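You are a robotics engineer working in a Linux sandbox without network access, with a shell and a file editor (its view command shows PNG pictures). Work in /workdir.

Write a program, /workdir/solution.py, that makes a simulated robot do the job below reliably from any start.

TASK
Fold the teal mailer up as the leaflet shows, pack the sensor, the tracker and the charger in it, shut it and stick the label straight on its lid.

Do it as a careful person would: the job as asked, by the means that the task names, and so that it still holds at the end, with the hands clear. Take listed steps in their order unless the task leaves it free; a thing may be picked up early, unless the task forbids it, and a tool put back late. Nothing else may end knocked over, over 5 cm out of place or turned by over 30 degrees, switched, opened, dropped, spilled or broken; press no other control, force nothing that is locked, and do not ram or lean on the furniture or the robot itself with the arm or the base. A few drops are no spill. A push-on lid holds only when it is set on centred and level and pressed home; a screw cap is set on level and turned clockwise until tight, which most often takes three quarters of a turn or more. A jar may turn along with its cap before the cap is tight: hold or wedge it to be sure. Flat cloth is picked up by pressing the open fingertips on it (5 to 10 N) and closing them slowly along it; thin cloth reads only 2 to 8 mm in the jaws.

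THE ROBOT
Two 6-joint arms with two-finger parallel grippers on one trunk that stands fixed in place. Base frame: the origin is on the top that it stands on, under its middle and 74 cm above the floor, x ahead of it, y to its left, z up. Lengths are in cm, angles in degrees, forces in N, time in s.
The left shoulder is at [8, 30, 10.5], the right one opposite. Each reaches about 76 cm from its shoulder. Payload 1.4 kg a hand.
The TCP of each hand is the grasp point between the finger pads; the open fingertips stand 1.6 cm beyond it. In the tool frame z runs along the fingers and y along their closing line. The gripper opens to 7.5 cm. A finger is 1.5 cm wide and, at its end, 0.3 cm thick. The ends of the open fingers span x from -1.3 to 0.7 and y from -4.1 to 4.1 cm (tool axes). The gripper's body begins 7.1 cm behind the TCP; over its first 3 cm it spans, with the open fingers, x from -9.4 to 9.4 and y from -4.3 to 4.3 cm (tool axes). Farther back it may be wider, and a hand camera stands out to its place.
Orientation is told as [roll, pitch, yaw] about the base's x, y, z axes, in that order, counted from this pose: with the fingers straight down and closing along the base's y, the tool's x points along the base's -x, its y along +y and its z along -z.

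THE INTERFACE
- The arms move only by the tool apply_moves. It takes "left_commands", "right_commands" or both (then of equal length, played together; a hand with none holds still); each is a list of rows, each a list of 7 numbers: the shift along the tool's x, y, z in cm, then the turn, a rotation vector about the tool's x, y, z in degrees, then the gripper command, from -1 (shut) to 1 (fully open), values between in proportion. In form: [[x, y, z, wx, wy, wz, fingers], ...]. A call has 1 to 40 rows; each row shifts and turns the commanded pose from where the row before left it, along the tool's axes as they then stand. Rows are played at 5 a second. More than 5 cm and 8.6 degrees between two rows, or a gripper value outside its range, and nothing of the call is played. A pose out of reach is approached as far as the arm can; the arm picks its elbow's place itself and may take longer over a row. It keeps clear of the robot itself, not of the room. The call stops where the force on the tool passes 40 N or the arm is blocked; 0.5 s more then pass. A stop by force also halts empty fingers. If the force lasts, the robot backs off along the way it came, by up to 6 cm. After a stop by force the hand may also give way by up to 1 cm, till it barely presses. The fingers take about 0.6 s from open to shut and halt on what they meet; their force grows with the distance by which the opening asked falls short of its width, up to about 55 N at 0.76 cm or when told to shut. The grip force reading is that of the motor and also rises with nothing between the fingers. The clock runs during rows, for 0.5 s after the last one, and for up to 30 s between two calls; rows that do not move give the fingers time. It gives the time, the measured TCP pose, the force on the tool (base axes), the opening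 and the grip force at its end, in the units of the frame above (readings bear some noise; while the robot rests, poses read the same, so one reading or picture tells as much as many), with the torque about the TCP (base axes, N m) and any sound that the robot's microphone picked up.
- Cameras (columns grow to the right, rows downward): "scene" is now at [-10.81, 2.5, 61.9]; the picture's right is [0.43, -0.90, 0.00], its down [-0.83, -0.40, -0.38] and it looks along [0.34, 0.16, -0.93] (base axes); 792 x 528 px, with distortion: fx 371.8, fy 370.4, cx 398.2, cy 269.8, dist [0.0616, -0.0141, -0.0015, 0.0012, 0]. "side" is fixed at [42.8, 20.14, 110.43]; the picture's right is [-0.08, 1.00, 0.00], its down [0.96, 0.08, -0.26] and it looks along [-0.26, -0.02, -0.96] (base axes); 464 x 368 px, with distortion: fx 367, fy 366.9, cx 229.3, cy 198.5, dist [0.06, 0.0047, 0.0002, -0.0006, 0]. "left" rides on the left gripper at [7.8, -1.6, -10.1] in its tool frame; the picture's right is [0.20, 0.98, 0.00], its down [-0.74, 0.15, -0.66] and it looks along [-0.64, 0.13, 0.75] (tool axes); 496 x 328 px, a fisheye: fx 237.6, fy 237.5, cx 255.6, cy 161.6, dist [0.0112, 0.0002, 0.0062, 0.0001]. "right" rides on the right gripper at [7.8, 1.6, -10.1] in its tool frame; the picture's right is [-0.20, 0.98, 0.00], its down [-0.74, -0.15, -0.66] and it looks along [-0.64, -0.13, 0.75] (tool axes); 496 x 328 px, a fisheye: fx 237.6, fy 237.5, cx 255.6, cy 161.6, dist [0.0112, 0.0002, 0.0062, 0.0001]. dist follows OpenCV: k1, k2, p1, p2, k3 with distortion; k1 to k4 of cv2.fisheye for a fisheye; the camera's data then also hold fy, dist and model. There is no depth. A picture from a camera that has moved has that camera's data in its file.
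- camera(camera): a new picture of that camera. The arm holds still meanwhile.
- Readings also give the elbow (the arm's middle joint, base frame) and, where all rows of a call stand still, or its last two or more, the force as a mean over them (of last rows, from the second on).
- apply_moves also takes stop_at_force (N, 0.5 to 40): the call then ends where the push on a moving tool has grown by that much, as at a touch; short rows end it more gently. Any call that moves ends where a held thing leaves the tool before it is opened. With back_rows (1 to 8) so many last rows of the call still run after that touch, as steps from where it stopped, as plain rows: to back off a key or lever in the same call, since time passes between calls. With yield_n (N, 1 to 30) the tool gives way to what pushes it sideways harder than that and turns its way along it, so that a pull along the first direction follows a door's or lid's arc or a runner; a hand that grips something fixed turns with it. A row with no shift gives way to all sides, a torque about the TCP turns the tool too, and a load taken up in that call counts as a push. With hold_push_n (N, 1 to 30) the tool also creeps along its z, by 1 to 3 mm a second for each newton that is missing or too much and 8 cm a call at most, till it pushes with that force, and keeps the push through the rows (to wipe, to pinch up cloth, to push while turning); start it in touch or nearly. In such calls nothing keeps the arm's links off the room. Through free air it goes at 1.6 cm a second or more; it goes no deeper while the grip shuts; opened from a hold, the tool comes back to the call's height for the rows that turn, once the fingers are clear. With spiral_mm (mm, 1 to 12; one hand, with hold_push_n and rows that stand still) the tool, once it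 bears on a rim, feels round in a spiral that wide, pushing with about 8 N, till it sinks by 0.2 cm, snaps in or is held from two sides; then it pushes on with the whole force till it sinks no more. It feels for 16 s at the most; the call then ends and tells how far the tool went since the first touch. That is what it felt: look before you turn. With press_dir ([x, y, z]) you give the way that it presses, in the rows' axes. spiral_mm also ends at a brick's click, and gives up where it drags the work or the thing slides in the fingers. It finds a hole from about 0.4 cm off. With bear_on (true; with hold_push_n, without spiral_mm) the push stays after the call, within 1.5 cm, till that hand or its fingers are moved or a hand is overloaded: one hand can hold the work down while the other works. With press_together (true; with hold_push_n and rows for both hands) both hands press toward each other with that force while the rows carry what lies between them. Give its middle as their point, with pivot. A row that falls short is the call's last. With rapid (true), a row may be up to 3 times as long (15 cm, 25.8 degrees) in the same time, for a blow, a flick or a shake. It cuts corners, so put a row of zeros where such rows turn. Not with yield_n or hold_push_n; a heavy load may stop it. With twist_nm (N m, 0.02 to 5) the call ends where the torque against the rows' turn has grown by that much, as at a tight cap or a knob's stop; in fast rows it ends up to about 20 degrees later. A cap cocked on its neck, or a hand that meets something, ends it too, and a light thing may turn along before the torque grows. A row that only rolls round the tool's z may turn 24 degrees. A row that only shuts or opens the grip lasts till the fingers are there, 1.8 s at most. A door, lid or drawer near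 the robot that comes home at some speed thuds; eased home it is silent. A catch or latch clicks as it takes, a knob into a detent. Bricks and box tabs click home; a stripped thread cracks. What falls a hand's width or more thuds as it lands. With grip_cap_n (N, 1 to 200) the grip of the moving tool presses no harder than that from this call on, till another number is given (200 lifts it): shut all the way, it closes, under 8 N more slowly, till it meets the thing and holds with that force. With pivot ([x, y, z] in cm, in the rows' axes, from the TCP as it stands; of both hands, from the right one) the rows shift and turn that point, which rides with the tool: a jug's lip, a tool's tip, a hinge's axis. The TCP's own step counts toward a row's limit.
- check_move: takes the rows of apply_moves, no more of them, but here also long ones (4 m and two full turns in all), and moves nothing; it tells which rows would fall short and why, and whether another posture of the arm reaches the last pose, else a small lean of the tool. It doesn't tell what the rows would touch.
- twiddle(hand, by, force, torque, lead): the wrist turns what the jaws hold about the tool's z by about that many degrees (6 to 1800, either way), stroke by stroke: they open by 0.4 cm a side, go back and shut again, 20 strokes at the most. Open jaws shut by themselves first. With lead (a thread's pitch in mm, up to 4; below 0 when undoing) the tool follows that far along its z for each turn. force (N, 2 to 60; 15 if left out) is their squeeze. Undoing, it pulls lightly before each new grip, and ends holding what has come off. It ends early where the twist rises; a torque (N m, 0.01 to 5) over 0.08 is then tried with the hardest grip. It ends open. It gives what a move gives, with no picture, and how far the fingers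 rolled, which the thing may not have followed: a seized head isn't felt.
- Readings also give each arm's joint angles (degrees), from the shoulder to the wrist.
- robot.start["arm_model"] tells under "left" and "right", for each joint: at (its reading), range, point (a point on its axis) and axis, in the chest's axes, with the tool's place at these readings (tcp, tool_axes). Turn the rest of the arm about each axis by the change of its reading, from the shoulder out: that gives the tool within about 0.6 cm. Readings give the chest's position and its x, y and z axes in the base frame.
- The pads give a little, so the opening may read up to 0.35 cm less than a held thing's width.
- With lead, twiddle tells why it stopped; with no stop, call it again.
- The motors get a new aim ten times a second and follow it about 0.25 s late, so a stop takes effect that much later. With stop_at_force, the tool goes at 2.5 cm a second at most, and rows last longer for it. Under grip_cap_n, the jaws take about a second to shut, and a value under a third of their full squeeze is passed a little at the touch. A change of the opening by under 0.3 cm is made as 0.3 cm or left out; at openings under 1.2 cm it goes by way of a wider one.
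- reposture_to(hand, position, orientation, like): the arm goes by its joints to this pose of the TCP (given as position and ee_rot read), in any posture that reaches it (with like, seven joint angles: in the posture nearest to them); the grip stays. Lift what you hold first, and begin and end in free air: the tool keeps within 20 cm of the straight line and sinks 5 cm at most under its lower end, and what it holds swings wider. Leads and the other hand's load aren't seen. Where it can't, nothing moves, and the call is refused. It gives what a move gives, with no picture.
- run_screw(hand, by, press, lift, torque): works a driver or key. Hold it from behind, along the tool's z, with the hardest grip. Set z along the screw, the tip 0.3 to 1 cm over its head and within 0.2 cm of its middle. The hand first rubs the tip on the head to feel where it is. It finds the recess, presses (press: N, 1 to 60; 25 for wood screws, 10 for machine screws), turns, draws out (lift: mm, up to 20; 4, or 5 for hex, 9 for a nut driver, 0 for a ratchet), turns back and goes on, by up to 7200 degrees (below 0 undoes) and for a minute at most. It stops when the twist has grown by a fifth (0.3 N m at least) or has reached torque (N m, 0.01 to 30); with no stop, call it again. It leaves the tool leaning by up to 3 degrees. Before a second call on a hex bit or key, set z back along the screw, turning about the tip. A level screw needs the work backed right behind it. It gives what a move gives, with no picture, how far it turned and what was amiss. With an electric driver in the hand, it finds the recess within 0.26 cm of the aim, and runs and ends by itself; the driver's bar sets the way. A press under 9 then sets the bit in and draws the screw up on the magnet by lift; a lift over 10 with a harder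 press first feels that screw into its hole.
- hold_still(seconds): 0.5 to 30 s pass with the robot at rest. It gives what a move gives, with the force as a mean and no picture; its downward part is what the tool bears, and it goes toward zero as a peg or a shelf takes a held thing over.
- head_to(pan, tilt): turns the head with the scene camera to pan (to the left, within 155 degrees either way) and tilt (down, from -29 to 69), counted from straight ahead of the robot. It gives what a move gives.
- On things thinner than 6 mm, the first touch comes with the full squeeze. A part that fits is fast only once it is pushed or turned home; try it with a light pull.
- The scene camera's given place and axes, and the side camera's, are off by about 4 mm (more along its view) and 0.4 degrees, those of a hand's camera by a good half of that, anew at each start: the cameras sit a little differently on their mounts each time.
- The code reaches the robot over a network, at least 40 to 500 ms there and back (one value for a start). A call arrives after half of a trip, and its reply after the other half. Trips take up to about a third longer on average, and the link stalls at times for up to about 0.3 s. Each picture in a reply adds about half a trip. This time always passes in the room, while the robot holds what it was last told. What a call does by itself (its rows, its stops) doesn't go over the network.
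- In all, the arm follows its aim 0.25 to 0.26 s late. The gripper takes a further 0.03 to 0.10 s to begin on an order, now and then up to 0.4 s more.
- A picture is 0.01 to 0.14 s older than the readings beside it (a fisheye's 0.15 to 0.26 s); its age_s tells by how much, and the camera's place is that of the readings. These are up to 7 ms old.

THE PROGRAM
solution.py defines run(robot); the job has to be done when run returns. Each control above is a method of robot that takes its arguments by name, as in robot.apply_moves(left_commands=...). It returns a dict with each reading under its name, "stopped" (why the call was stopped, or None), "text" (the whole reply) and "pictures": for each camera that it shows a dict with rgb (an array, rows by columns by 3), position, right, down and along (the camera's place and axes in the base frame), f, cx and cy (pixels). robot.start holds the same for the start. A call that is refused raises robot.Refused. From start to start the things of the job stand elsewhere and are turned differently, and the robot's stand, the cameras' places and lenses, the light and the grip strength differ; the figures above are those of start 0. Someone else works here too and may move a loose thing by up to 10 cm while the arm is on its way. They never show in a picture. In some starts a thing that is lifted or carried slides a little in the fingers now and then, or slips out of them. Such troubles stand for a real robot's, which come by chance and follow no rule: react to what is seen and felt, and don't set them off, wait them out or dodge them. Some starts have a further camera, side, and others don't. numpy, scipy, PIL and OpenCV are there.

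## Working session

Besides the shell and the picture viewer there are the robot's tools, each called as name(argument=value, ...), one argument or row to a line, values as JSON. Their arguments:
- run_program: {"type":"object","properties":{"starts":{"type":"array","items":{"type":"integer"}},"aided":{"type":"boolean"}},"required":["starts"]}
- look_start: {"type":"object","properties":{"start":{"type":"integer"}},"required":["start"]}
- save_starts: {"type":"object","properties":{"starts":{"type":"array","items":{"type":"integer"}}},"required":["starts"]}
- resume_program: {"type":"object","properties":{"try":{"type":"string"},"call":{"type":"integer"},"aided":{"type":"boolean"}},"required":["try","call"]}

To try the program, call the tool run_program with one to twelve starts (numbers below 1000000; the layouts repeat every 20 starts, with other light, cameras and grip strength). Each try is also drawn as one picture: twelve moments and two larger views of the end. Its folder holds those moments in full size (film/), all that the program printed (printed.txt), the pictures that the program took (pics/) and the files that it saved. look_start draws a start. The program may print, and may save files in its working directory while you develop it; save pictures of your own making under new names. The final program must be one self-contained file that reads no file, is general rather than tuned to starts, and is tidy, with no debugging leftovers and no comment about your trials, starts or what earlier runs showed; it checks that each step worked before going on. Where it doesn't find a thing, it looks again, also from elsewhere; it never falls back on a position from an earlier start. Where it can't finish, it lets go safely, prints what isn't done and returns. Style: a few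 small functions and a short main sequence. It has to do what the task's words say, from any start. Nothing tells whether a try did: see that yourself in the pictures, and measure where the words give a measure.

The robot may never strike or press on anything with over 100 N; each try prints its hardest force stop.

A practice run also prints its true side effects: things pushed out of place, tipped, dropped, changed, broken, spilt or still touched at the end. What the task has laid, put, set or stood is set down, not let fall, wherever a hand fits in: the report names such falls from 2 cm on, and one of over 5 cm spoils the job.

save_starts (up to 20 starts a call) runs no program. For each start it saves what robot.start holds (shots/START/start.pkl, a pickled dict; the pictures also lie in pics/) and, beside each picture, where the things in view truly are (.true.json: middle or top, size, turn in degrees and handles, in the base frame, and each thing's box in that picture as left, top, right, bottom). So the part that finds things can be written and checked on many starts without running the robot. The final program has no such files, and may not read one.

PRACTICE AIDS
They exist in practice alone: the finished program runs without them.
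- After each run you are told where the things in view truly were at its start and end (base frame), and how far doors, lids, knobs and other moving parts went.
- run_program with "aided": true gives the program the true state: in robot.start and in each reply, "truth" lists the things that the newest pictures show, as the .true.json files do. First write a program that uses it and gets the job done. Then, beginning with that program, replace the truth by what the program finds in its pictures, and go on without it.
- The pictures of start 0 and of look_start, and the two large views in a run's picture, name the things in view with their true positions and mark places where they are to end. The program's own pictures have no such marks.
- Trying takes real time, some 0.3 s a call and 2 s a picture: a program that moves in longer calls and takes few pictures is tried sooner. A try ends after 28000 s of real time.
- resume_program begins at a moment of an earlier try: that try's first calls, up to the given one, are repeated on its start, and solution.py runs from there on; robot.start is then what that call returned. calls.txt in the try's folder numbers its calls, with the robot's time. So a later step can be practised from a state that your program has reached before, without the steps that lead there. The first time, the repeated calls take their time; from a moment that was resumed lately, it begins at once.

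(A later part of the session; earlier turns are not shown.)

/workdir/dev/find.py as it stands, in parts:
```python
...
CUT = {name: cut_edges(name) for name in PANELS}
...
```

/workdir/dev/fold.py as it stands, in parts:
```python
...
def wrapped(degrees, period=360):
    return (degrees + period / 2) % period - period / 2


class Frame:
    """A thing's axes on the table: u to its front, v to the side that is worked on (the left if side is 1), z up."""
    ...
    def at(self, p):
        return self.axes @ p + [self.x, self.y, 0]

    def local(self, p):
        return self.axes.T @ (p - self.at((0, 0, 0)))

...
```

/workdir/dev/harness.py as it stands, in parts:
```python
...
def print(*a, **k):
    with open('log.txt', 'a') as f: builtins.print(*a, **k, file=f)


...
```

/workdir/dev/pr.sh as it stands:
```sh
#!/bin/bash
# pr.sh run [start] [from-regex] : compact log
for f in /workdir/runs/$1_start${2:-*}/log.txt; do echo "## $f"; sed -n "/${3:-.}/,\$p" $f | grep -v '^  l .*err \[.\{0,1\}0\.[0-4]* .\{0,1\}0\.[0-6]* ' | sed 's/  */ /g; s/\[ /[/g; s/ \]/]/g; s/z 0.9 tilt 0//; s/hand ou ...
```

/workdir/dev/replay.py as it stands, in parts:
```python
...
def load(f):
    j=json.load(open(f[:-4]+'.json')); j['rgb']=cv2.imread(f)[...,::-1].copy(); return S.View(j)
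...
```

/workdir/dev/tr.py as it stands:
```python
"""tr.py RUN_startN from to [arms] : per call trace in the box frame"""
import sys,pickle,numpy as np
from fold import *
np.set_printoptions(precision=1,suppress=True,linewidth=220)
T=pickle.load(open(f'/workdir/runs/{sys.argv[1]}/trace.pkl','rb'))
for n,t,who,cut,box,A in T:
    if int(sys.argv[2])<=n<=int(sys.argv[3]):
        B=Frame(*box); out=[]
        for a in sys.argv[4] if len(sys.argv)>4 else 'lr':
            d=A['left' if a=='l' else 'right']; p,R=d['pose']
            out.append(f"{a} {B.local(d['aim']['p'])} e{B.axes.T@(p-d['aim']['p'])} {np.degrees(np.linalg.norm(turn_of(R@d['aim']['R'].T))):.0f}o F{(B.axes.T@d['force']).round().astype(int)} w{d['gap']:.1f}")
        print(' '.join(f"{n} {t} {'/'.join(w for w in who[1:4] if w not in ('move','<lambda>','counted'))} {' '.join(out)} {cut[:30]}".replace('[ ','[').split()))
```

```bash
cd /workdir; for s in 11 9 16 19 3 1 5 17 18 22 24 27; do echo "# $s: $(sed -n '/== 7.1/,$p' runs/049_start$s/log.txt | grep -A2 '^  H' | sed 's/  */ /g; s/\[ /[/g; s/ \]/]/g; s/rot [0-9]//; s/w [0-9.]*//' | cut -c1-90 | tr '\n' '|') $(sed -n '/== 7.1/,$p' runs/049_start$s/log.txt | grep '^  F.*label.*z 6' | sed 's/.*err//; s/  */ /g' | sed -n '1p;$p' | tr '\n' '|')"; done; sed -n '488,532p' runs/049_start18/calls.txt | cut -c1-100; ls -la --time-style=full-iso runs/049_start18/pics | tail -14 | awk '{print $7,$9}'
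```

```text
# 11:  H 487 [1.3 0.4 -1.2 4.3] 0.1 true [-2.3 0.2 -1.9] -1 37| 492 1099.6 l aim [2.9 -0.4 7.5] is [2.9 -0.5 7.6]  F [1. -1. 4.] | 492 1099.6 r aim [-2. 0. 6.4] is [-2. 0.5 6.5]  F [-1. 1. 12.] |  [ 0.1 -0.3 -1.3] z 6.4 tilt 2 | [ 0.1 -0.3 -1.2] z 6.4 tilt 2 |
# 9:  H 475 [1.6 -0.8 -0.4 4.6] 0.3 true [-2.1 -0.7 -1.4] -1 36| 481 1167.2 l aim [2.6 0.8 7.4] is [2.5 0.8 7.5]  F [-0. 1. 3.] | 481 1167.2 r aim [-2. -0. 6.4] is [-2.2 0.7 6.4]  F [-2. -0. 10.] |  [-0.1 0.1 -0.1] z 6.4 tilt 2 | [-0.2 0.1 -0.9] z 6.4 tilt 2 |
# 16:  H 452 [1.5 0.4 -1.8 5.7] 0.2 true [-2.1 0.4 -1.4] -1 37| 460 1157.8 l aim [2.7 -0.4 7.4] is [2.2 -0.2 8.4]  F [1. 2. 6.] | 460 1157.8 r aim [-2. 0. 6.4] is [-2.2 0.5 6.4]  F [-2. -2. 13.] |  [-0.3 -0. -0.8] z 6.4 tilt 2 | [-0.3 -0. -1.4] z 6.4 tilt 2 |
# 19:  H 503 [0.8 -0.7 0.6 3.5] 0.6 true [-2.4 -0.6 -1.5] 0 36| ! 504 1310.8 stops so far: 3, the hardest at 40 N| ! 505 1312.2 stops so far: 3, the hardest at 40 N|  [-0. -0.3 -1.2] z 6.4 tilt 2 | [-0. -0.4 -1.4] z 6.4 tilt 2 |
# 3:  H 464 [0.6 -0.6 5.2 3.8] 0.3 true [-2.3 -0.8 -1.7] 1 35| 469 1068.0 l aim [3.6 0.6 7.5] is [3.7 0.7 7.4]  F [0. -0. 4.] | 469 1068.0 r aim [-2. -0. 6.4] is [-2. 0.6 6.5]  F [-2. -0. 10.] |  [ 0.1 -0.3 -0.6] z 6.4 tilt 2 | [ 0.1 -0.4 -0.6] z 6.4 tilt 2 |
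# 1:  H 489 [0.5 -0.4 2.2 2.9] 0.3 true [-2.6 -0.5 -1.9] 2 35| 495 1098.8 l aim [3.6 0.4 7.6] is [3.6 0.3 7.5]  F [0. 1. 3.] | 495 1098.8 r aim [-2. -0. 6.4] is [-1.8 0.4 6.3]  F [-3. -0. 11.] |  [ 0.2 -0.4 -1. ] z 6.4 tilt 2 | [ 0.1 -0.4 -1.2] z 6.4 tilt 2 |
# 5:  H 454 [0.4 -0.9 2.1 3.4] 0.2 true [-2.7 -0.8 -1.9] 4 35| 459 1023.3 l aim [3.8 0.9 7.6] is [3.7 0.9 7.5]  F [-0. 0. 1.] | 459 1023.3 r aim [-2. -0. 6.4] is [-2. 0.5 6.3]  F [-2. -1. 10.] |  [ 0.3 -0.4 -1.8] z 6.6 tilt 2 | [ 0.2 -0.3 -1.6] z 6.4 tilt 2 |
# 17:  H 487 [0.9 -1.2 0.7 4.1] 0.4 true [-2.5 -1. -1.8] 0 36| ! 488 1125.6 stops so far: 1, the hardest at 40 N| ! 489 1126.7 stops so far: 1, the hardest at 40 N|  [ 0.1 -0.1 -0.7] z 6.5 tilt 2 | [ 0.1 -0.1 -0.5] z 6.4 tilt 2 |
# 18:  H 484 [1.3 -0.9 -0.1 4.5] 0.5 true [-2.2 -0.8 -1.5] 0 36| 490 1188.0 l aim [2.9 0.9 7.5] is [2.9 1.1 7.4]  F [1. 1. 3.] | 490 1188.0 r aim [-2. 0. 6.4] is [-2.2 0.5 6.3]  F [-2. 0. 13.] |  [-0.1 -0.1 -1.4] z 6.4 tilt 2 | [-0.1 -0.1 -1.2] z 6.4 tilt 2 |
# 22:  H 484 [1.4 -0.6 -0.2 5.2] 0.4 true [-2.1 -0.1 -1.3] -2 36| 489 1141.9 l aim [2.7 0.6 7.4] is [3. 0.4 6.9]  F [-1. -1. 3.] | 489 1141.9 r aim [-2. -0. 6.4] is [-2. 0.6 6.6]  F [-3. -1. 12.] | 
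# 24:  H 481 [0.7 -1.3 -0.6 4.5] 0.2 true [-2.6 -1. -1.9] 0 37| 488 1140.2 l aim [3.5 1.3 7.5] is [3.7 1.6 7.5]  F [1. 2. 4.] | 488 1140.2 r aim [-2. -0. 6.4] is [-2.2 0.6 6.3]  F [-1. -0. 12.] |  [ 0.2 -0.2 -1.3] z 6.4 tilt 2 | [ 0.2 -0.3 -1.3] z 6.4 tilt 2 |
# 27:  H 503 [1.9 -1.3 1.4 4.6] 0.2 true [-1.9 -1.1 -1.2] 1 36| 507 1245.6 l aim [2.3 1.3 7.4] is [2.5 1.4 7.2]  F [1. 0. 3.] | 507 1245.6 r aim [-2. 0. 6.4] is [-2.1 0.5 6.6]  F [-1. -1. 12.] |  [-0. 0.4 -0.9] z 6.4 tilt 2 | [ 0. 0.4 -1.3] z 6.4 tilt 2 |
488 1181.2 s apply_moves
489 1186.0 s apply_moves
490 1188.0 s apply_moves
491 1189.4 s apply_moves
492 1191.6 s apply_moves
493 1193.6 s apply_moves
494 1195.3 s apply_moves
495 1199.7 s hold_still
496 1200.7 s reposture_to
497 1201.6 s reposture_to
498 1207.1 s hold_still
499 1208.1 s reposture_to
500 1209.1 s reposture_to
501 1213.0 s apply_moves
502 1213.3 s camera
503 1214.0 s camera
504 1215.9 s hold_still
505 1216.2 s camera
506 1222.9 s hold_still
507 1223.9 s reposture_to
508 1224.9 s reposture_to
509 1226.7 s apply_moves
510 1229.3 s apply_moves
511 1230.7 s apply_moves
512 1233.2 s apply_moves
513 1234.6 s apply_moves
514 1237.2 s apply_moves
515 1238.7 s apply_moves
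516 1241.1 s apply_moves
517 1242.5 s apply_moves
518 1245.7 s apply_moves
519 1247.1 s apply_moves
520 1249.9 s apply_moves
521 1251.3 s apply_moves
522 1253.7 s apply_moves
523 1255.1 s apply_moves
524 1256.7 s apply_moves
525 1264.5 s apply_moves
526 1264.8 s camera
527 1265.6 s camera
528 1267.4 s hold_still
00:00:00.000000000 510_scene.json
00:00:00.000000000 510_scene.png
00:00:00.000000000 519_scene.json
00:00:00.000000000 519_scene.png
00:00:00.000000000 539_scene.json
00:00:00.000000000 539_scene.png
00:00:00.000000000 540_scene.json
00:00:00.000000000 540_scene.png
00:00:00.000000000 542_scene.json
00:00:00.000000000 542_scene.png
00:00:00.000000000 564_scene.json
00:00:00.000000000 564_scene.png
00:00:00.000000000 565_scene.json
00:00:00.000000000 565_scene.png
```

```bash
cd /workdir; ls runs/049_start18/pics | grep png | tail -8 | tr '\n' ' '; ls runs/049_start18/film | tr '\n' ' '; python3 - <<'EOF'
import cv2,glob,numpy as np
out=[]
for s in (18,11,9):
    fs=sorted(glob.glob(f'runs/049_start{s}/pics/*_scene.png'))[-5:]
    row=[cv2.resize(cv2.imread(f)[120:230,340:470],None,fx=3,fy=3,interpolation=cv2.INTER_CUBIC) for f in (fs[0],fs[2],fs[4])]
    out.append(np.hstack(row))
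cv2.imwrite('/tmp/v.png',np.vstack(out))
EOF
```

```text
506_scene.png 510_scene.png 519_scene.png 539_scene.png 540_scene.png 542_scene.png 564_scene.png 565_scene.png 00_0s.png 01_124s.png 02_297s.png 03_555s.png 04_720s.png 05_840s.png 06_923s.png 07_1023s.png 08_1076s.png 09_1173s.png 10_1216s.png 11_1268s.png 
```

View /tmp/v.png

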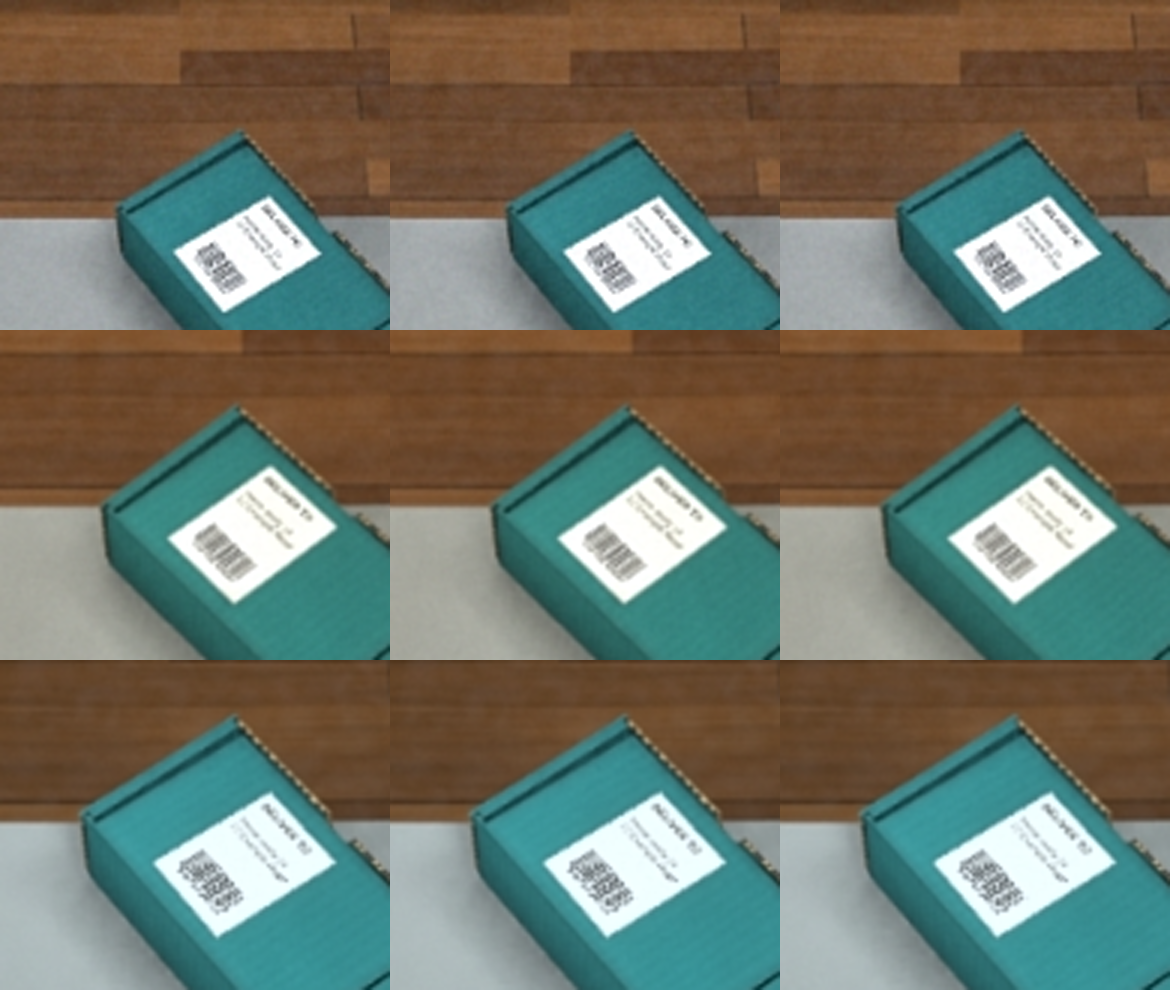

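```bash
cd /workdir; W=170 dev/pr.sh 049 19 '== 3.2' | sed '/== 4.2/q' | grep -v 'stops so far: [0-9], the hardest at 40 N$' | cut -c1-170; W=170 dev/pr.sh 049 17 '== 3.2' | sed '/== 4.2/q' | grep -v 'stops so far: [0-9], the hardest at 40 N$' | cut -c1-170
```

```text
## /workdir/runs/049_start19/log.txt
== 3.2 an ear does not stay in call 200 t 567.2 cpu 46
Starting this step again: the arm was held up (stopped in row 10 (left hand): the force on the tool passed its limit at 40 N (the readings are from after the stop); the c
   (+2 more)
 L 225 615.7 [0.7] [31.2 -0.7 -2.7] err [-0.1 -0.4 0.3] front 90/89? fe+ 98/90? fe- 98/93 back 88/88? lid -45/-46? be+ 92/90 be- 92/94? outer+ 90/90 top+ 87/84 inner+ 91/
 AGAIN 2 a side wall has not locked
   (+8 more)
 235 637.0 l aim [-0. 9.5 1.7] is [0.2 10. 0.5] rot 2 F [-4. 1. 17.] w 0.95
 T 236 box [31.4 -0.3 -3.] z 0.2 tilt 0 front 89 back 88 outer+ 90 top+ 88 inner+ 92 fe+ 90 be+ 90 fe- 93 be- 94
   (+2 more)
 241 646.9 l aim [-0. 9.5 3.5] is [-0.2 9.9 3.7] rot 1 F [4. 0. 25.] w 0.88
 T 242 box [31.4 -0.2 -3.] z 0.2 tilt 0 front 88 back 88 outer+ 90 top+ 87 inner+ 94 fe+ 90 be+ 90 fe- 93 be- 94
   (+4 more)
 L 248 659.3 [0.9] [31.3 -0.6 -2.7] err [-0.1 -0.4 0.3] front 90/88? fe+ 98/90 fe- 98/93 back 88/88? lid -45/-45? be+ 91/90 be- 92/94? outer+ 90/90 top+ 87/86 inner+ 91/9
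== 4.1 a side wall has not locked call 249 t 662.1 cpu 51
 l 251 667.0 [6.5, 6.5, 6.6, 6.5] [30.8 -0.5 -1.5] err [-0.6 -0.3 1.5]
   (+4 more)
Starting this step again: the arm was held up (stopped in row 6 (right hand): the force on the tool passed its limit at 40 N (the readings are from after the stop); the c
   (+2 more)
 L 261 691.1 [72.4, 1.0] [30.9 -0.4 -0.9] err [-0.2 -0.4 0.1] fe- 96/93? lid -48/-44? be- 97/94? outer- -1/0 top- -1/-1 inner- 1/1
 AGAIN 2 a side wall has not locked
   (+6 more)
Starting this step again: the arm was held up (stopped in row 4 (right hand): the force on the tool passed its limit at 40 N (the readings are from after the stop); the c
   (+2 more)
 L 274 722.9 [73.0, 0.8] [30.5 -0.1 0.9] err [-0.2 -0.4 -0.1] fe- 98/93? lid -47/-44? be- 96/94? outer- -1/0 top- -1/-1 inner- 2/1
 AGAIN 3 a side wall has not locked
   (+19 more)
 299 767.9 r aim [0. 9.5 1.6] is [0.2 9.6 0.7] rot 1 F [-1. -0. 14.] w 0.95
 T 300 box [31.1 -0.3 1.] z 0.2 tilt 0 outer- 90 top- 85 inner- 95 fe- 90 be- 90
   (+3 more)
 304 776.3 r aim [0. 9.5 3.4] is [0.3 9.6 2.2] rot 1 F [0. -0. 11.] w 0.99
 T 305 box [31.1 -0.3 1.] z 0.2 tilt 0 outer- 90 top- 90 inner- 91 fe- 90 be- 90
   (+4 more)
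 L 311 788.5 [0.5] [30.9 -0.6 1.1] err [-0.2 -0.3 0.1] fe- 98/90 lid -45/-44? be- 92/90 outer- 90/90 top- 87/88 inner- 91/91
== 4.2 a side wall has not locked call 312 t 791.2 cpu 62
## /workdir/runs/049_start17/log.txt
== 3.2 an ear does not stay in call 202 t 502.4 cpu 42
 ! 224 536.2 heard: click, click
 224 536.2 l aim [0. 9.5 1.4] is [-0.2 9.8 0.7] rot 2 F [-1. -0. 19.] w 0.93
 T 225 box [32.1 0.2 -1.] z 0.2 tilt 0 front 91 back 88 outer+ 90 top+ 84 inner+ 96 fe+ 90 be+ 90 fe- 94 be- 93
 229 543.5 l aim [0. 9.5 3.2] is [0.2 9.9 1.1] rot 2 F [0. -2. 11.] w 0.97
 T 230 box [32.1 0.3 -1.] z 0.2 tilt 0 front 91 back 88 outer+ 90 top+ 90 inner+ 91 fe+ 90 be+ 90 fe- 94 be- 93
 L 236 554.8 [1.1] [32. 0.2 -0.] err [-0.1 -0.1 1.] front 88/89? fe+ 97/90 fe- 98/94? back 94/88? lid -54/-47? be+ 91/90 be- 91/93? outer+ 90/90 top+ 88/89 inner+ 92/91
== 4.1 a side wall has not locked call 237 t 557.2 cpu 45
 l 239 563.4 [15.7, 15.7, 15.5, 15.6] [33. 0. -1.8] err [0.9 -0.3 -0.8]
 ! 258 591.3 stopped: stopped in row 3 (right hand): the held thing left the tool; the commanded pose is now the
Starting this step again: the arm was held up (stopped in row 10 (right hand): the force on the tool passed its limit at 40 N (the readings are from after the stop); the 
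   (+2 more)
 L 264 607.9 [0.5] [32.3 0.2 1.1] err [-0. -0.1 0.1] fe- 98/90? lid -48/-47? be- 90/90 outer- 90/90 top- 87/85 inner- 91/95?
 AGAIN 2 a side wall has not locked
 l 266 615.3 [0.5] [32.3 0.1 1.2] err [-0. -0.2 0.2]
   (+7 more)
 274 628.3 r aim [0. 9.5 1.8] is [0.3 9.8 0.7] rot 1 F [-1. -1. 16.] w 0.93
 T 275 box [32.3 0.1 1.] z 0.2 tilt 0 outer- 90 top- 89 inner- 91 fe- 90 be- 90
   (+3 more)
 279 635.9 r aim [0. 9.5 3.6] is [0.2 9.7 1.5] rot 2 F [1. 0. 11.] w 0.97
 T 280 box [32.3 0.1 1.] z 0.2 tilt 0 outer- 90 top- 91 inner- 89 fe- 90 be- 90
   (+4 more)
 L 286 648.2 [0.5] [32.3 -0. 1.] err [0. -0.1 0.] fe- 97/90? lid -48/-47? be- 90/90 outer- 89/90 top- 88/90 inner- 91/89?
== 4.2 a side wall has not locked call 287 t 650.3 cpu 51
```

```bash
cd /workdir/dev; python3 tr.py 049_start19 203 222 | cut -c1-190; echo; python3 tr.py 049_start19 249 260 | cut -c1-190; grep -h 'Starting this' ../runs/049_start19/log.txt | cut -c1-330
```

```text
203 576.2 roll_side l [4.8 27. 6. ] e[-0.2 0.1 0.2] 0o F[-6 -3 -1] w0.0 r [-0.5 -4.5 0.3] e[-0.6 -0.4 -0.1] 2o F[-1 1 17] w4.0
204 577.5 roll_side l [4.8 26. 1. ] e[-0.7 -0. -0.2] 2o F[1 -1 2] w0.0 r [-0.5 -4.5 0.3] e[-0.6 -0.4 -0.2] 2o F[1 2 18] w4.0
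205 578.8 settle/roll_side l [4.8 26. 1. ] e[0.5 0.2 -0. ] 2o F[-3 -2 1] w0.0 r [-0.5 -4.5 0.3] e[-0.6 -0.4 -0.2] 2o F[0 0 18] w4.0
206 580.2 settle/roll_side l [4.8 26. 1. ] e[0.1 -0.1 0.1] 1o F[1 1 1] w0.0 r [-0.5 -4.5 0.3] e[-0.6 -0.4 -0.2] 2o F[0 0 20] w4.0
207 582.3 roll_side l [4.8 21. -2.2] e[-0.2 0.4 -0.4] 0o F[5 4 -2] w0.0 r [-0.5 -4.5 0.3] e[-0.6 -0.4 -0.1] 2o F[0 0 19] w4.0
208 583.9 guide/roll_side l [4.3 20.5 1. ] e[0.6 0.3 -0.6] 2o F[0 0 -3] w0.0 r [-0.5 -4.5 0.3] e[-0.6 -0.4 -0.1] 2o F[1 1 19] w4.0
209 585.8 guide/roll_side l [3.1 18.8 5. ] e[0.5 0.3 -0.2] 1o F[6 4 -2] w0.0 r [-0.5 -4.5 0.3] e[-0.6 -0.5 -0.2] 2o F[0 -1 18] w4.0
210 587.5 guide/roll_side l [1.6 16.2 7.8] e[0.3 0. -0.2] 1o F[0 2 -4] w0.0 r [-0.5 -4.5 0.3] e[-0.6 -0.4 -0.2] 2o F[0 -1 19] w4.0
211 589.3 guide/roll_side l [0.7 12.9 9.5] e[0.2 -0. -0.2] 1o F[-3 2 -3] w0.0 r [-0.5 -4.5 0.3] e[-0.6 -0.4 -0.2] 2o F[0 -1 18] w4.0
212 590.8 guide/roll_side l [-0.5 10. 9.5] e[0.2 -0.1 0.1] 2o F[-5 4 -2] w0.0 r [-0.5 -4.5 0.3] e[-0.6 -0.4 -0.2] 2o F[0 -1 19] w4.0
213 592.2 guide/roll_side l [-0.9 8.6 8.5] e[0.3 0.4 0.3] 1o F[-3 5 -1] w2.0 r [-0.5 -4.5 0.3] e[-0.6 -0.4 -0.2] 2o F[1 0 19] w4.0
214 593.3 guide/roll_side l [-0.9 8.1 7.6] e[0.2 0.8 0.3] 2o F[1 1 5] w5.0 r [-0.5 -4.5 0.3] e[-0.6 -0.4 -0.2] 2o F[-1 -1 20] w4.0
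215 594.6 guide/roll_side l [-0.9 8.1 6.2] e[0.1 0.6 0.3] 1o F[0 1 4] w7.5 r [-0.5 -4.5 0.3] e[-0.6 -0.4 -0.2] 2o F[1 0 19] w4.0
216 596.0 guide/roll_side l [-0.8 8.1 4.5] e[0. 0.5 0.3] 1o F[0 -1 5] w7.5 r [-0.5 -4.5 0.3] e[-0.6 -0.4 -0.2] 2o F[-1 -1 20] w4.0
217 597.3 guide/roll_side l [-1.1 8.1 3. ] e[0.2 0. 0.4] 1o F[1 0 4] w6.0 r [-0.5 -4.5 0.3] e[-0.6 -0.4 -0.2] 2o F[-1 0 19] w4.0
218 598.7 guide/roll_side l [-1.2 8.6 1.8] e[0.3 -0.1 0.4] 1o F[3 -3 4] w3.6 r [-0.5 -4.5 0.3] e[-0.6 -0.4 -0.2] 2o F[0 0 19] w4.0
219 599.8 roll_side l [-1.2 8.6 1.8] e[0.3 -0.1 0.4] 1o F[2 -3 4] w3.6 r [-0.5 -4.5 0.3] e[-0.6 -0.4 -0. ] 2o F[-1 -2 13] w4.0
220 601.3 roll_side l [-0. 9.5 2.4] e[-0.4 -0. 0. ] 1o F[-7 4 -2] w1.9 r [-0.5 -4.5 0.3] e[-0.5 -0.3 0. ] 1o F[0 -2 10] w4.0
221 604.2 roll_side l [-0. 9.5 1.2] e[-0.3 0.4 -0.5] 1o F[0 1 3] w0.9 r [-0.5 -4.5 0.3] e[-0.4 -0.3 0.1] 1o F[0 -2 4] w4.0 stopped in row 10 (left hand):
222 607.4 let_go/insist l [-0.3 9.9 10. ] e[0.6 0.1 -0.6] 0o F[0 -1 -3] w2.9 r [-0.9 -4.8 0.4] e[0. 0. 0.1] 0o F[0 0 1] w4.0

249 662.1 checkpoint/insist/roll_sides l [0.1 34.6 13. ] e[-0. -0.1 -0. ] 0o F[5 0 2] w3.0 r [ 3.2 -33.3 13. ] e[-0.1 -0.1 -0.2] 1o F[4 0 2] w4.0
250 667.0 travel/hover l [-0.5 4.5 10.3] e[-0.3 0. -0. ] 0o F[-5 4 -3] w4.0 r [ 4.8 -27. 6. ] e[-0.1 0. -0.1] 0o F[0 1 3] w0.0
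252 671.8 roll_side l [-0.5 4.5 0.3] e[-0.7 0.3 -0. ] 1o F[0 -1 18] w4.0 r [ 4.8 -27. 6. ] e[-0.2 0. -0.1] 0o F[0 0 1] w0.0
253 673.2 roll_side l [-0.5 4.5 0.3] e[-0.7 0.3 -0. ] 1o F[-1 0 18] w4.0 r [ 4.8 -26. 1. ] e[-0.5 0.3 0.6] 3o F[0 0 3] w0.0
254 674.5 settle/roll_side l [-0.5 4.5 0.3] e[-0.7 0.3 -0. ] 1o F[0 0 18] w4.0 r [ 4.8 -26. 1. ] e[0.1 0.1 -0.2] 1o F[0 1 2] w0.0
255 675.8 settle/roll_side l [-0.5 4.5 0.3] e[-0.7 0.3 -0. ] 1o F[0 0 20] w4.0 r [ 4.8 -26. 1. ] e[0.2 -0.2 -0.2] 1o F[-3 2 -3] w0.0
256 677.2 settle/roll_side l [-0.5 4.5 0.3] e[-0.7 0.3 -0. ] 1o F[-1 1 20] w4.0 r [ 4.8 -26. 1. ] e[-0.1 -0.1 -0.1] 0o F[3 -1 0] w0.0
257 679.4 roll_side l [-0.5 4.5 0.3] e[-0.6 0.2 0.1] 1o F[0 2 4] w4.0 r [ 4.8 -21. -2.2] e[0. -3.6 1.6] 3o F[-3 4 1] w0.0 stopped in row 6 (right hand):
258 682.7 let_go/insist l [-1.1 5.8 10. ] e[0.1 -0. -0.6] 0o F[0 0 -3] w6.0 r [ 4.8 -24.6 -0.6] e[-0. -0.3 0.1] 1o F[-3 5 0] w0.0
259 686.3 let_go/insist l [-1.1 5.8 10. ] e[-0.1 0.2 -0.5] 1o F[0 0 -3] w6.0 r [ 4.7 -27.2 10. ] e[0.1 -0.7 -0.3] 1o F[0 1 -3] w2.0
260 691.1 travel/aside l [0.1 34.6 13. ] e[-0.1 0.1 -0.3] 1o F[5 0 3] w6.0 r [ 3.2 -33.3 13. ] e[-0.2 -0.7 0.2] 1o F[4 -2 3] w2.0
Starting this step again: the arm was held up (stopped in row 10 (left hand): the force on the tool passed its limit at 40 N (the readings are from after the stop); the commanded pose is now the measured one).
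Starting this step again: the arm was held up (stopped in row 6 (right hand): the force on the tool passed its limit at 40 N (the readings are from after the stop); the commanded pose is now the measured one).
Starting this step again: the arm was held up (stopped in row 4 (right hand): the force on the tool passed its limit at 40 N (the readings are from after the stop); the commanded pose is now the measured one).
```

```bash
cd /workdir/dev; python3 tr.py 049_start17 255 261 | cut -c1-190; grep -h 'Starting this' ../runs/049_start17/log.txt | cut -c1-330; python3 tr.py 049_start19 262 290 | cut -c1-190
```

```text
255 587.5 guide/roll_side l [-0.5 4.5 0.3] e[-0.4 0.4 0.1] 1o F[0 0 21] w4.0 r [-0.8 -7.9 2.7] e[0. -0.1 0.7] 0o F[2 -1 5] w6.0
256 588.6 guide/roll_side l [-0.5 4.5 0.3] e[-0.4 0.3 0.1] 1o F[1 0 20] w4.0 r [-1. -8.5 1.5] e[0.2 0.2 0.4] 1o F[3 4 3] w3.6
257 589.5 roll_side l [-0.5 4.5 0.3] e[-0.4 0.2 0.2] 1o F[0 0 14] w4.0 r [-1. -8.5 1.5] e[0.2 0.2 0.4] 1o F[4 5 4] w3.6
258 591.3 roll_side l [-0.5 4.5 0.3] e[-0.3 0.2 0.3] 1o F[-1 0 3] w4.0 r [-0. -9.5 2.3] e[-0.6 0.3 -0.2] 1o F[0 0 0] w1.6 stopped in row 3 (right hand):
259 592.2 roll_side l [-0.5 4.5 0.3] e[-0.3 0.3 0.2] 1o F[2 0 14] w4.0 r [-0. -9.5 2.3] e[-0.4 0.1 -0.2] 1o F[-7 -4 -3] w1.6
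260 595.3 roll_side l [-0.5 4.5 0.3] e[-0.2 0.1 0.3] 0o F[0 1 2] w4.0 r [-0. -9.5 1.1] e[-0.2 -0.1 -0.7] 1o F[0 0 2] w0.9 stopped in row 10 (right hand)
261 598.4 let_go/insist l [-0.7 5.8 10. ] e[0.2 -0.2 -0.3] 0o F[-1 -1 -2] w6.0 r [-0.2 -9.6 0.5] e[-0.1 -0. 0. ] 0o F[1 1 1] w0.9
Starting this step again: the arm was held up (stopped in row 10 (right hand): the force on the tool passed its limit at 40 N (the readings are from after the stop); the commanded pose is now the measured one).
262 698.8 travel/hover l [-0.5 4.5 10.3] e[-0.3 0. -0.3] 1o F[-4 3 -2] w4.0 r [ 4.8 -27. 6. ] e[-0.2 -0.5 0.2] 1o F[0 2 2] w0.0
263 700.1 settle/travel l [-0.5 4.5 10.3] e[-0.2 -0. -0.3] 0o F[-4 4 -2] w4.0 r [ 4.8 -27. 6. ] e[-0.3 -0.3 0.2] 1o F[3 -2 1] w0.0
265 704.2 roll_side l [-0.5 4.5 0.3] e[-0.7 0.4 -0.1] 2o F[0 1 19] w3.9 r [ 4.8 -27. 6. ] e[-0.2 -0.2 0.1] 1o F[3 -2 2] w0.0
266 705.5 roll_side l [-0.5 4.5 0.3] e[-0.7 0.4 -0.1] 2o F[-1 0 21] w3.9 r [ 4.8 -26. 1. ] e[-0.8 -0. 0.3] 3o F[0 0 2] w0.0
267 706.9 settle/roll_side l [-0.5 4.5 0.3] e[-0.7 0.4 -0.1] 2o F[0 1 20] w3.9 r [ 4.8 -26. 1. ] e[-0.4 0.2 0. ] 1o F[1 1 3] w0.0
268 708.2 settle/roll_side l [-0.5 4.5 0.3] e[-0.7 0.4 -0.1] 1o F[-1 0 21] w3.9 r [ 4.8 -26. 1. ] e[0.2 -0. 0.2] 0o F[-5 2 0] w0.0
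269 709.6 settle/roll_side l [-0.5 4.5 0.3] e[-0.7 0.4 -0.1] 1o F[-1 1 21] w3.9 r [ 4.8 -26. 1. ] e[-0.6 0.2 -0.1] 1o F[0 -1 1] w0.0
270 711.1 roll_side l [-0.5 4.5 0.3] e[-0.6 0.3 0.1] 1o F[0 1 4] w3.9 r [ 4.8 -24. -2.2] e[-0.7 -1.5 2.3] 2o F[0 -1 0] w0.0 stopped in row 4 (right hand):
271 714.5 let_go/insist l [-1.1 5.9 10. ] e[0.1 -0. -0.6] 0o F[-1 -1 -3] w6.0 r [ 4.1 -25.5 0.1] e[-0.1 -0.1 -0.1] 1o F[-1 -1 0] w0.0
272 718.0 let_go/insist l [-1.1 5.9 10. ] e[-0.1 0.2 -0.5] 1o F[-1 -1 -4] w6.0 r [ 4.1 -27.9 10. ] e[0.1 0.1 -1. ] 2o F[0 0 -2] w2.0
273 722.9 travel/aside l [1.5 34.4 13. ] e[-0.2 0.1 -0.3] 1o F[5 1 2] w6.0 r [ 2.6 -33.6 13. ] e[-0.1 -0.2 -0.2] 2o F[3 -2 2] w2.0
275 730.1 travel/hover l [-0.5 4.5 10.3] e[-0.2 -0. -0.2] 0o F[-3 4 -3] w3.9 r [ 4.8 -27. 6. ] e[0.2 -0.2 -0.4] 2o F[-4 3 -1] w0.0
276 731.4 settle/travel l [-0.5 4.5 10.3] e[-0.2 -0. -0.2] 0o F[-3 3 -2] w3.9 r [ 4.8 -27. 6. ] e[0.1 -0.1 -0.1] 1o F[-6 5 0] w0.0
278 735.4 roll_side l [-0.5 4.5 0.3] e[-0.7 0.4 -0.1] 2o F[0 0 20] w3.9 r [ 4.8 -27. 6. ] e[0.1 -0.1 -0. ] 1o F[-5 4 -1] w0.0
279 736.8 roll_side l [-0.5 4.5 0.3] e[-0.7 0.4 -0.1] 2o F[0 -1 21] w3.9 r [ 4.8 -26. 1. ] e[-0.5 -0.3 -0.3] 2o F[0 0 2] w0.0
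280 738.1 settle/roll_side l [-0.5 4.5 0.3] e[-0.7 0.4 -0.1] 2o F[-1 0 21] w3.9 r [ 4.8 -26. 1. ] e[0. -0.1 -0.3] 1o F[2 -1 0] w0.0
281 739.5 settle/roll_side l [-0.5 4.5 0.3] e[-0.7 0.4 -0.1] 2o F[1 -1 21] w3.9 r [ 4.8 -26. 1. ] e[-0. -0. -0.2] 1o F[2 -2 -2] w0.0
282 740.8 settle/roll_side l [-0.5 4.5 0.3] e[-0.7 0.4 -0.1] 2o F[0 -1 21] w3.9 r [ 4.8 -26. 1. ] e[-0.2 -0. -0.1] 0o F[3 -1 -3] w0.0
283 742.9 roll_side l [-0.5 4.5 0.3] e[-0.7 0.4 -0.1] 1o F[0 -1 21] w3.9 r [ 4.8 -21. -2.2] e[0.1 -0.4 -0.1] 0o F[4 -2 -1] w0.0
284 744.5 guide/roll_side l [-0.5 4.5 0.3] e[-0.7 0.4 -0.1] 1o F[1 -1 21] w3.9 r [ 4.3 -20.5 1. ] e[0.7 -0.6 -0.4] 2o F[0 -2 -2] w0.0
285 746.2 guide/roll_side l [-0.5 4.5 0.3] e[-0.7 0.4 -0.1] 2o F[0 1 21] w3.9 r [ 3. -18.6 4.8] e[0.8 -0.7 -0.4] 3o F[5 -4 0] w0.0
286 748.0 guide/roll_side l [-0.5 4.5 0.3] e[-0.7 0.4 -0.1] 2o F[-1 0 20] w3.9 r [ 1.3 -15.9 7.9] e[0.5 -0.2 -0.2] 2o F[1 -2 -3] w0.0
287 749.7 guide/roll_side l [-0.5 4.5 0.3] e[-0.7 0.4 -0.1] 2o F[0 0 20] w3.9 r [ 0.5 -12.7 9.5] e[0.2 -0.1 -0.5] 1o F[-1 -1 -3] w0.0
288 751.2 guide/roll_side l [-0.5 4.5 0.3] e[-0.7 0.4 -0.1] 2o F[0 1 20] w3.9 r [-0.6 -9.8 9.7] e[-0. -0.1 -0.3] 1o F[-5 -4 -2] w0.0
289 752.6 guide/roll_side l [-0.5 4.5 0.3] e[-0.7 0.4 -0.1] 2o F[-1 1 21] w3.9 r [-0.8 -8.4 8.8] e[-0. -0.6 0. ] 1o F[-3 -5 -2] w2.0
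290 753.7 guide/roll_side l [-0.5 4.5 0.3] e[-0.7 0.4 -0.1] 2o F[-1 0 21] w3.9 r [-0.7 -7.9 7.9] e[-0.1 -1.1 0.1] 3o F[0 -2 4] w5.0
```

```bash
cd /workdir/dev; python3 - <<'EOF'
import pickle,numpy as np,glob
from fold import *
np.set_printoptions(precision=1,suppress=True,linewidth=200)
for s in (11,9,16,19,3,1,5,17,18,22,24,27):
    f=pickle.load(open(f'/workdir/runs/049_start{s}/ck_4_1.pkl','rb'))[3]
    T=pickle.load(open(f'/workdir/runs/049_start{s}/trace.pkl','rb'))
    out=[]
    for n,t,who,cut,box,A in T:
        for a in A:
            if 'roll_side' in who and abs(A[a]['aim']['p'][2]+2.2)<.01:
                B=Frame(*box); sd=1 if a=='left' else -1
                out.append(f"{a[0]} box {box[0]-f['edge']:.1f} {box[2]:.1f} rail {B.at((3.85,33*sd,0))[0]-f['edge']:.1f} F {np.linalg.norm(A[a]['force']):.0f}{' CUT' if cut else ''}")
    lab=''
    try:
        g=pickle.load(open(f'/workdir/runs/049_start{s}/ck_9_0.pkl','rb'))[3]['TRUE']; m,l=g['teal mailer'],g['label']
        lab=(Frame(*m['centre'][:2],m['yaw']-90).local(np.array(l['centre']))[:2], wrapped(l['yaw']-m['yaw'],180))
    except Exception as e: pass
    print(s,round(f['edge'],1),out,lab)
EOF
```

```text
11 34.0 ['l box -2.1 -0.5 rail 2.1 F 7', 'r box -2.0 -0.2 rail 1.8 F 7'] (array([-0. ,  2.2]), -1.0)
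9 33.7 ['l box -2.9 -0.3 rail 1.1 F 6', 'r box -3.0 0.3 rail 1.1 F 9'] (array([-0.1,  1.5]), -1.0)
16 33.6 ['l box -2.7 -0.1 rail 1.3 F 6', 'r box -2.7 0.3 rail 1.3 F 7'] (array([-0.1,  1.2]), -2.0)
19 33.9 ['l box -2.5 -0.7 rail 1.8 F 7', 'r box -2.5 -2.7 rail -0.2 F 5 CUT', 'r box -2.9 -0.9 rail 0.4 F 1 CUT', 'r box -3.3 0.9 rail 1.0 F 5'] (array([-0.5,  1.7]), 2.0)
3 34.0 ['l box -2.0 -1.3 rail 2.6 F 6', 'r box -1.8 -1.5 rail 1.2 F 6'] (array([-0.5,  1.6]), -4.0)
1 34.1 ['l box -2.1 -1.1 rail 2.3 F 6', 'r box -2.0 -1.4 rail 1.0 F 6'] (array([-0.1,  1.8]), 1.0)
5 34.1 ['l box -2.1 -1.2 rail 2.4 F 7', 'r box -2.0 -0.7 rail 1.5 F 6'] (array([-0.4,  1.4]), -1.0)
17 34.1 ['l box -2.1 -0.2 rail 1.8 F 7', 'r box -2.1 -0.0 rail 1.7 F 7'] (array([-0.2,  1.2]), -1.0)
18 33.8 ['l box -2.5 -0.3 rail 1.6 F 7', 'r box -2.4 0.1 rail 1.5 F 7'] (array([-0.5,  1.2]), -1.0)
22 33.9 ['l box -2.7 -1.3 rail 1.9 F 6', 'r box -2.5 -1.7 rail 0.4 F 7'] 
24 33.9 ['l box -2.3 -0.5 rail 1.8 F 8', 'r box -2.3 -0.3 rail 1.4 F 7'] (array([-0.5,  0.8]), -1.0)
27 33.8 ['l box -2.5 -0.5 rail 1.6 F 6', 'r box -2.5 0.3 rail 1.6 F 8'] (array([-0.4,  1.4]), -2.0)
```

```bash
cd /workdir; python3 - <<'EOF'
import cv2,numpy as np
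fs=['3/fit_0464','5/fit_0454','1/fit_0489','11/fit_0487']
ims=[cv2.resize(cv2.imread(f'runs/049_start{f}.jpg'),None,fx=2,fy=2,interpolation=cv2.INTER_CUBIC) for f in fs]
cv2.imwrite('/tmp/v.png',np.vstack([np.hstack(ims[:2]),np.hstack(ims[2:])]))
EOF
cat dev/replay.py
```

```text
"""offline helper: job from a checkpoint, with the pictures of that run"""
import sys,pickle,glob,json,importlib.util,os
import numpy as np, cv2
os.chdir('/tmp')
spec=importlib.util.spec_from_file_location('sol','/workdir/solution.py'); S=importlib.util.module_from_spec(spec); spec.loader.exec_module(S)
def load(f):
    j=json.load(open(f[:-4]+'.json')); j['rgb']=cv2.imread(f)[...,::-1].copy(); return S.View(j)
class Shots:
    def __init__(s,run):
        s.dir=f'/workdir/runs/{run}'; s.log=pickle.load(open(s.dir+'/log.pkl','rb'))
        s.files=[f for f in sorted(glob.glob(s.dir+'/pics/*.png')) if not f.split('/')[-1].startswith('000')]
    def job(s,ck,n):
        job=S.Job.__new__(S.Job); job.__dict__.update(S.thaw(pickle.load(open(f'{s.dir}/ck_{ck}.pkl','rb'))[3])); job.arms=job.left,job.right
        k=[e[0] for e in s.log].index(n); e=s.log[k]
        job.left.q,job.right.q=(np.radians(q)[S.JOINTS] for q in e[3:5])
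        job.picture=lambda name: load(s.files[k]); job.T={t['name']:t for t in e[2] or []}
        return job
```

View /tmp/v.png

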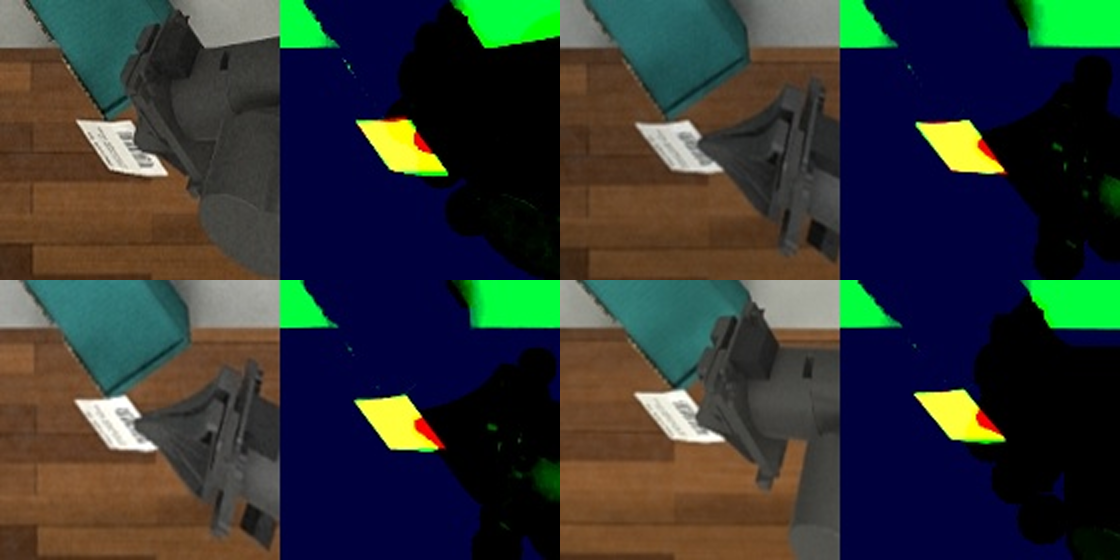

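```bash
cd /workdir; for s in 11 9 3 27 18; do echo "# $s"; sed -n '/== 3.2/,/== 4.2/p' runs/049_start$s/log.txt | grep -E ' aim |    T |heard' | sed 's/  */ /g; s/\[ /[/g; s/ \]/]/g; s/box.*tilt 0//; s/fe[+-].*//; s/front.*outer/outer/; s/rot [0-9]//' | tr '\n' '|' | sed 's/| [0-9]* [0-9.]* \([lr]\) aim/\n \1 aim/g; s/! [0-9]* [0-9.]* //g' | cut -c1-170; echo; grep -o 'top[+-] [0-9]*/[0-9]*' runs/049_start$s/log.txt | tr '\n' ' '; echo; done;  W=200 dev/pr.sh 049 27 '== 1.3' | sed '/== 2.1/q'
```

```text
# 11
 243 555.0 l aim [-0. 9.5 1.1] is [-0.2 9.7 2.3]  F [4. -2. 28.] w 0.85| T 244  outer+ 90 top+ 68 inner+ 112 | heard: click, click
 l aim [-0. 9.5 2.7] is [-0. 9.8 3.5]  F [1. -1. 25.] w 0.9| T 249  outer+ 90 top+ 80 inner+ 101 
 l aim [-0. 9.5 2.9] is [0.1 9.8 1.4]  F [2. 1. 11.] w 0.97| T 254  outer+ 90 top+ 83 inner+ 97 | heard: click, click
 r aim [-0. 9.5 1.5] is [-0. 9.6 0.3]  F [-0. -1. 15.] w 0.94| T 284  top+ 83 inner+ 96 outer- 90 top- 86 inner- 94 
 r aim [-0. 9.5 3.3] is [0.3 9.6 1.]  F [1. -1. 9.] w 0.95| T 289  top+ 83 inner+ 96 outer- 90 top- 91 inner- 89 |

top+ 88/83 top- 88/90 top+ 90/83 top+ 90/83 top+ 90/83 top+ 90/83 top+ 90/83 top+ 90/83 top+ 90/83 
# 9
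 heard: click, click
 l aim [-0. 9.5 1.6] is [-0.1 9.6 1.2]  F [-1. -0. 20.] w 0.92| T 231  outer+ 90 top+ 84 inner+ 97 
 l aim [-0. 9.5 3.4] is [-0.1 9.6 3.7]  F [1. 0. 24.] w 0.89| T 238  outer+ 90 top+ 84 inner+ 96 | heard: click, click
 r aim [0. 9.5 1.5] is [0. 9.7 0.1]  F [0. -1. 15.] w 0.92| T 268  top+ 84 outer- 90 top- 85 inner- 95 
 r aim [0. 9.5 3.3] is [0.1 9.6 1.]  F [1. 0. 8.] w 0.96| T 273  top+ 84 outer- 90 top- 88 inner- 92 |

top+ 87/84 top- 88/87 top+ 90/84 top+ 90/84 top+ 90/84 top+ 90/84 top+ 90/84 top+ 90/84 
# 3
 heard: click, click
 l aim [-0. 9.5 1.2] is [0.1 9.9 0.5]  F [-1. -1. 19.] w 0.95| T 219 box [32.3 -0.2 -2.] z 0.2 tilt 1 outer+ 90 top+ 85 inner+ 95 
 l aim [-0. 9.5 3.] is [0.2 9.9 1.]  F [0. 1. 12.] w 0.99| T 224  outer+ 90 top+ 90 inner+ 90 | stopped: stopped in row 10 (right hand): the held thing left the tool; the
 r aim [0. 9.5 1.2] is [-0.2 9.7 1.3]  F [3. -3. 24.] w 0.84| T 256  outer- 90 top- 83 inner- 97 
 r aim [0. 9.5 3.] is [-0.1 9.7 3.4]  F [4. -3. 24.] w 0.87| T 262  outer- 90 top- 83 inner- 97 |

top+ 87/89 top- 88/83 top- 90/83 top- 90/83 top- 90/83 top- 90/83 top- 90/83 top- 90/83 top- 90/83 top- 90/83 top- 90/83 top- 90/83 top- 90/83 top- 90/83 top- 90/84 
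# 27
 255 646.5 l aim [-0. 9.5 1.4] is [-0.1 9.6 2.2]  F [3. -3. 28.] w 0.84| T 256  outer+ 90 top+ 71 inner+ 109 | heard: click, click
 l aim [-0. 9.5 3.] is [-0.1 9.6 3.4]  F [2. -2. 25.] w 0.9| T 261  outer+ 90 top+ 81 inner+ 100 
 l aim [-0. 9.5 3.2] is [0. 9.6 4.]  F [1. 1. 26.] w 0.87| T 267  outer+ 90 top+ 81 inner+ 100 | heard: click, click
 r aim [0. 9.5 1.5] is [-0.3 9.9 0.5]  F [-0. 0. 19.] w 0.93| T 297  top+ 81 inner+ 98 outer- 90 top- 84 inner- 97 
 r aim [0. 9.5 3.3] is [-0.1 9.9 0.8]  F [1. -1. 9.] w 0.96| T 302  top+ 81 inner+ 98 outer- 90 top- 88 inner- 92 |

top+ 87/81 top- 88/87 top+ 90/81 top+ 90/81 top+ 90/81 top+ 90/81 top+ 90/81 top+ 90/81 top+ 90/81 
# 18
 stopped: stopped in row 10 (left hand): the held thing left the tool; the commanded pose is now the heard: click, click
 l aim [0. 9.5 1.2] is [-0.3 9.7 1.6]  F [-1. 2. 25.] w 0.86| T 238  outer+ 90 top+ 84 inner+ 96 
 l aim [0. 9.5 3.] is [-0.3 9.8 3.1]  F [3. -1. 26.] w 0.87| T 244  outer+ 90 top+ 85 inner+ 96 | stopped: stopped in row 10 (right hand): the held thing left the tool; t
 r aim [-0. 9.5 1.2] is [-0.3 9.6 0.3]  F [-2. -1. 10.] w 0.94| T 274  outer- 90 top- 84 inner- 96 
 r aim [-0. 9.5 3.] is [0.2 9.7 0.5]  F [1. -1. 8.] w 0.96| T 279  outer- 90 top- 90 inner- 91 |

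top+ 87/84 top- 88/89 
## /workdir/runs/049_start27/log.txt
== 1.3 the charger lies in the way call 86 t 182.0 cpu 29
 89 194.7 r aim [31.4 11.5 0.3] err [-0.2 -0.2 0.1] [0. 0. -0.] F [-7. -4. 4.] w 4.5
 AGAIN 2 the blank would not slide to the table's edge
 96 212.6 r aim [26.8 11.7 0.3] err [-0.5 0.5 0.2] [1. 1. 0.] F [-1. 7. 10.] w 4.46
 104 231.2 r aim [8.7 2.8 -0.4] is [9.4 3.4 -0.4] rot 1 F [9. -3. 1.] w 4.03
 105 233.1 r aim [6.7 2.8 5.1] is [7.6 3.3 3.8] rot 1 F [11. -3. -2.] w 4.06
 arc 48/3.7 62/3.6 90/3.5 109/5.9 145/6.5 146/6.5 180/4.8
 113 253.2 r aim [3. 1.7 4.2] is [-0.7 4.1 1.9] rot 11 F [-5. 6. 3.] w 4.0
 L 117 263.9 [1.0] [26.8 14.3 -3.1] err [0.1 0.4 -0.1] front 60/56 fe+ -2/0 fe- -1/0?
 AGAIN 2 the front wall does not stand
 123 278.6 r aim [8.7 2.8 -0.4] is [9.6 3. -1.8] rot 1 F [9. -2. -2.] w 4.0
 124 280.4 r aim [6.7 2.8 5.1] is [7.1 2.7 4.] rot 1 F [10. -3. -1.] w 3.97
 arc 53/3.7 84/3.6 93/3.6 103/5.1 127/4.9 135/5.0 141/4.8 148/4.8 150/4.7
 134 302.3 r aim [1.5 3.9 3.8] is [-0.5 3. 3.3] rot 4 F [1. -0. 12.] w 3.97
 L 138 313.3 [1.0] [26.9 14.2 -3.2] err [0.2 0.4 -0.2] front 97/95 fe+ -44/-42 fe- -41/-42?
== 2.1 the front wall does not stand call 139 t 315.7 cpu 37
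```

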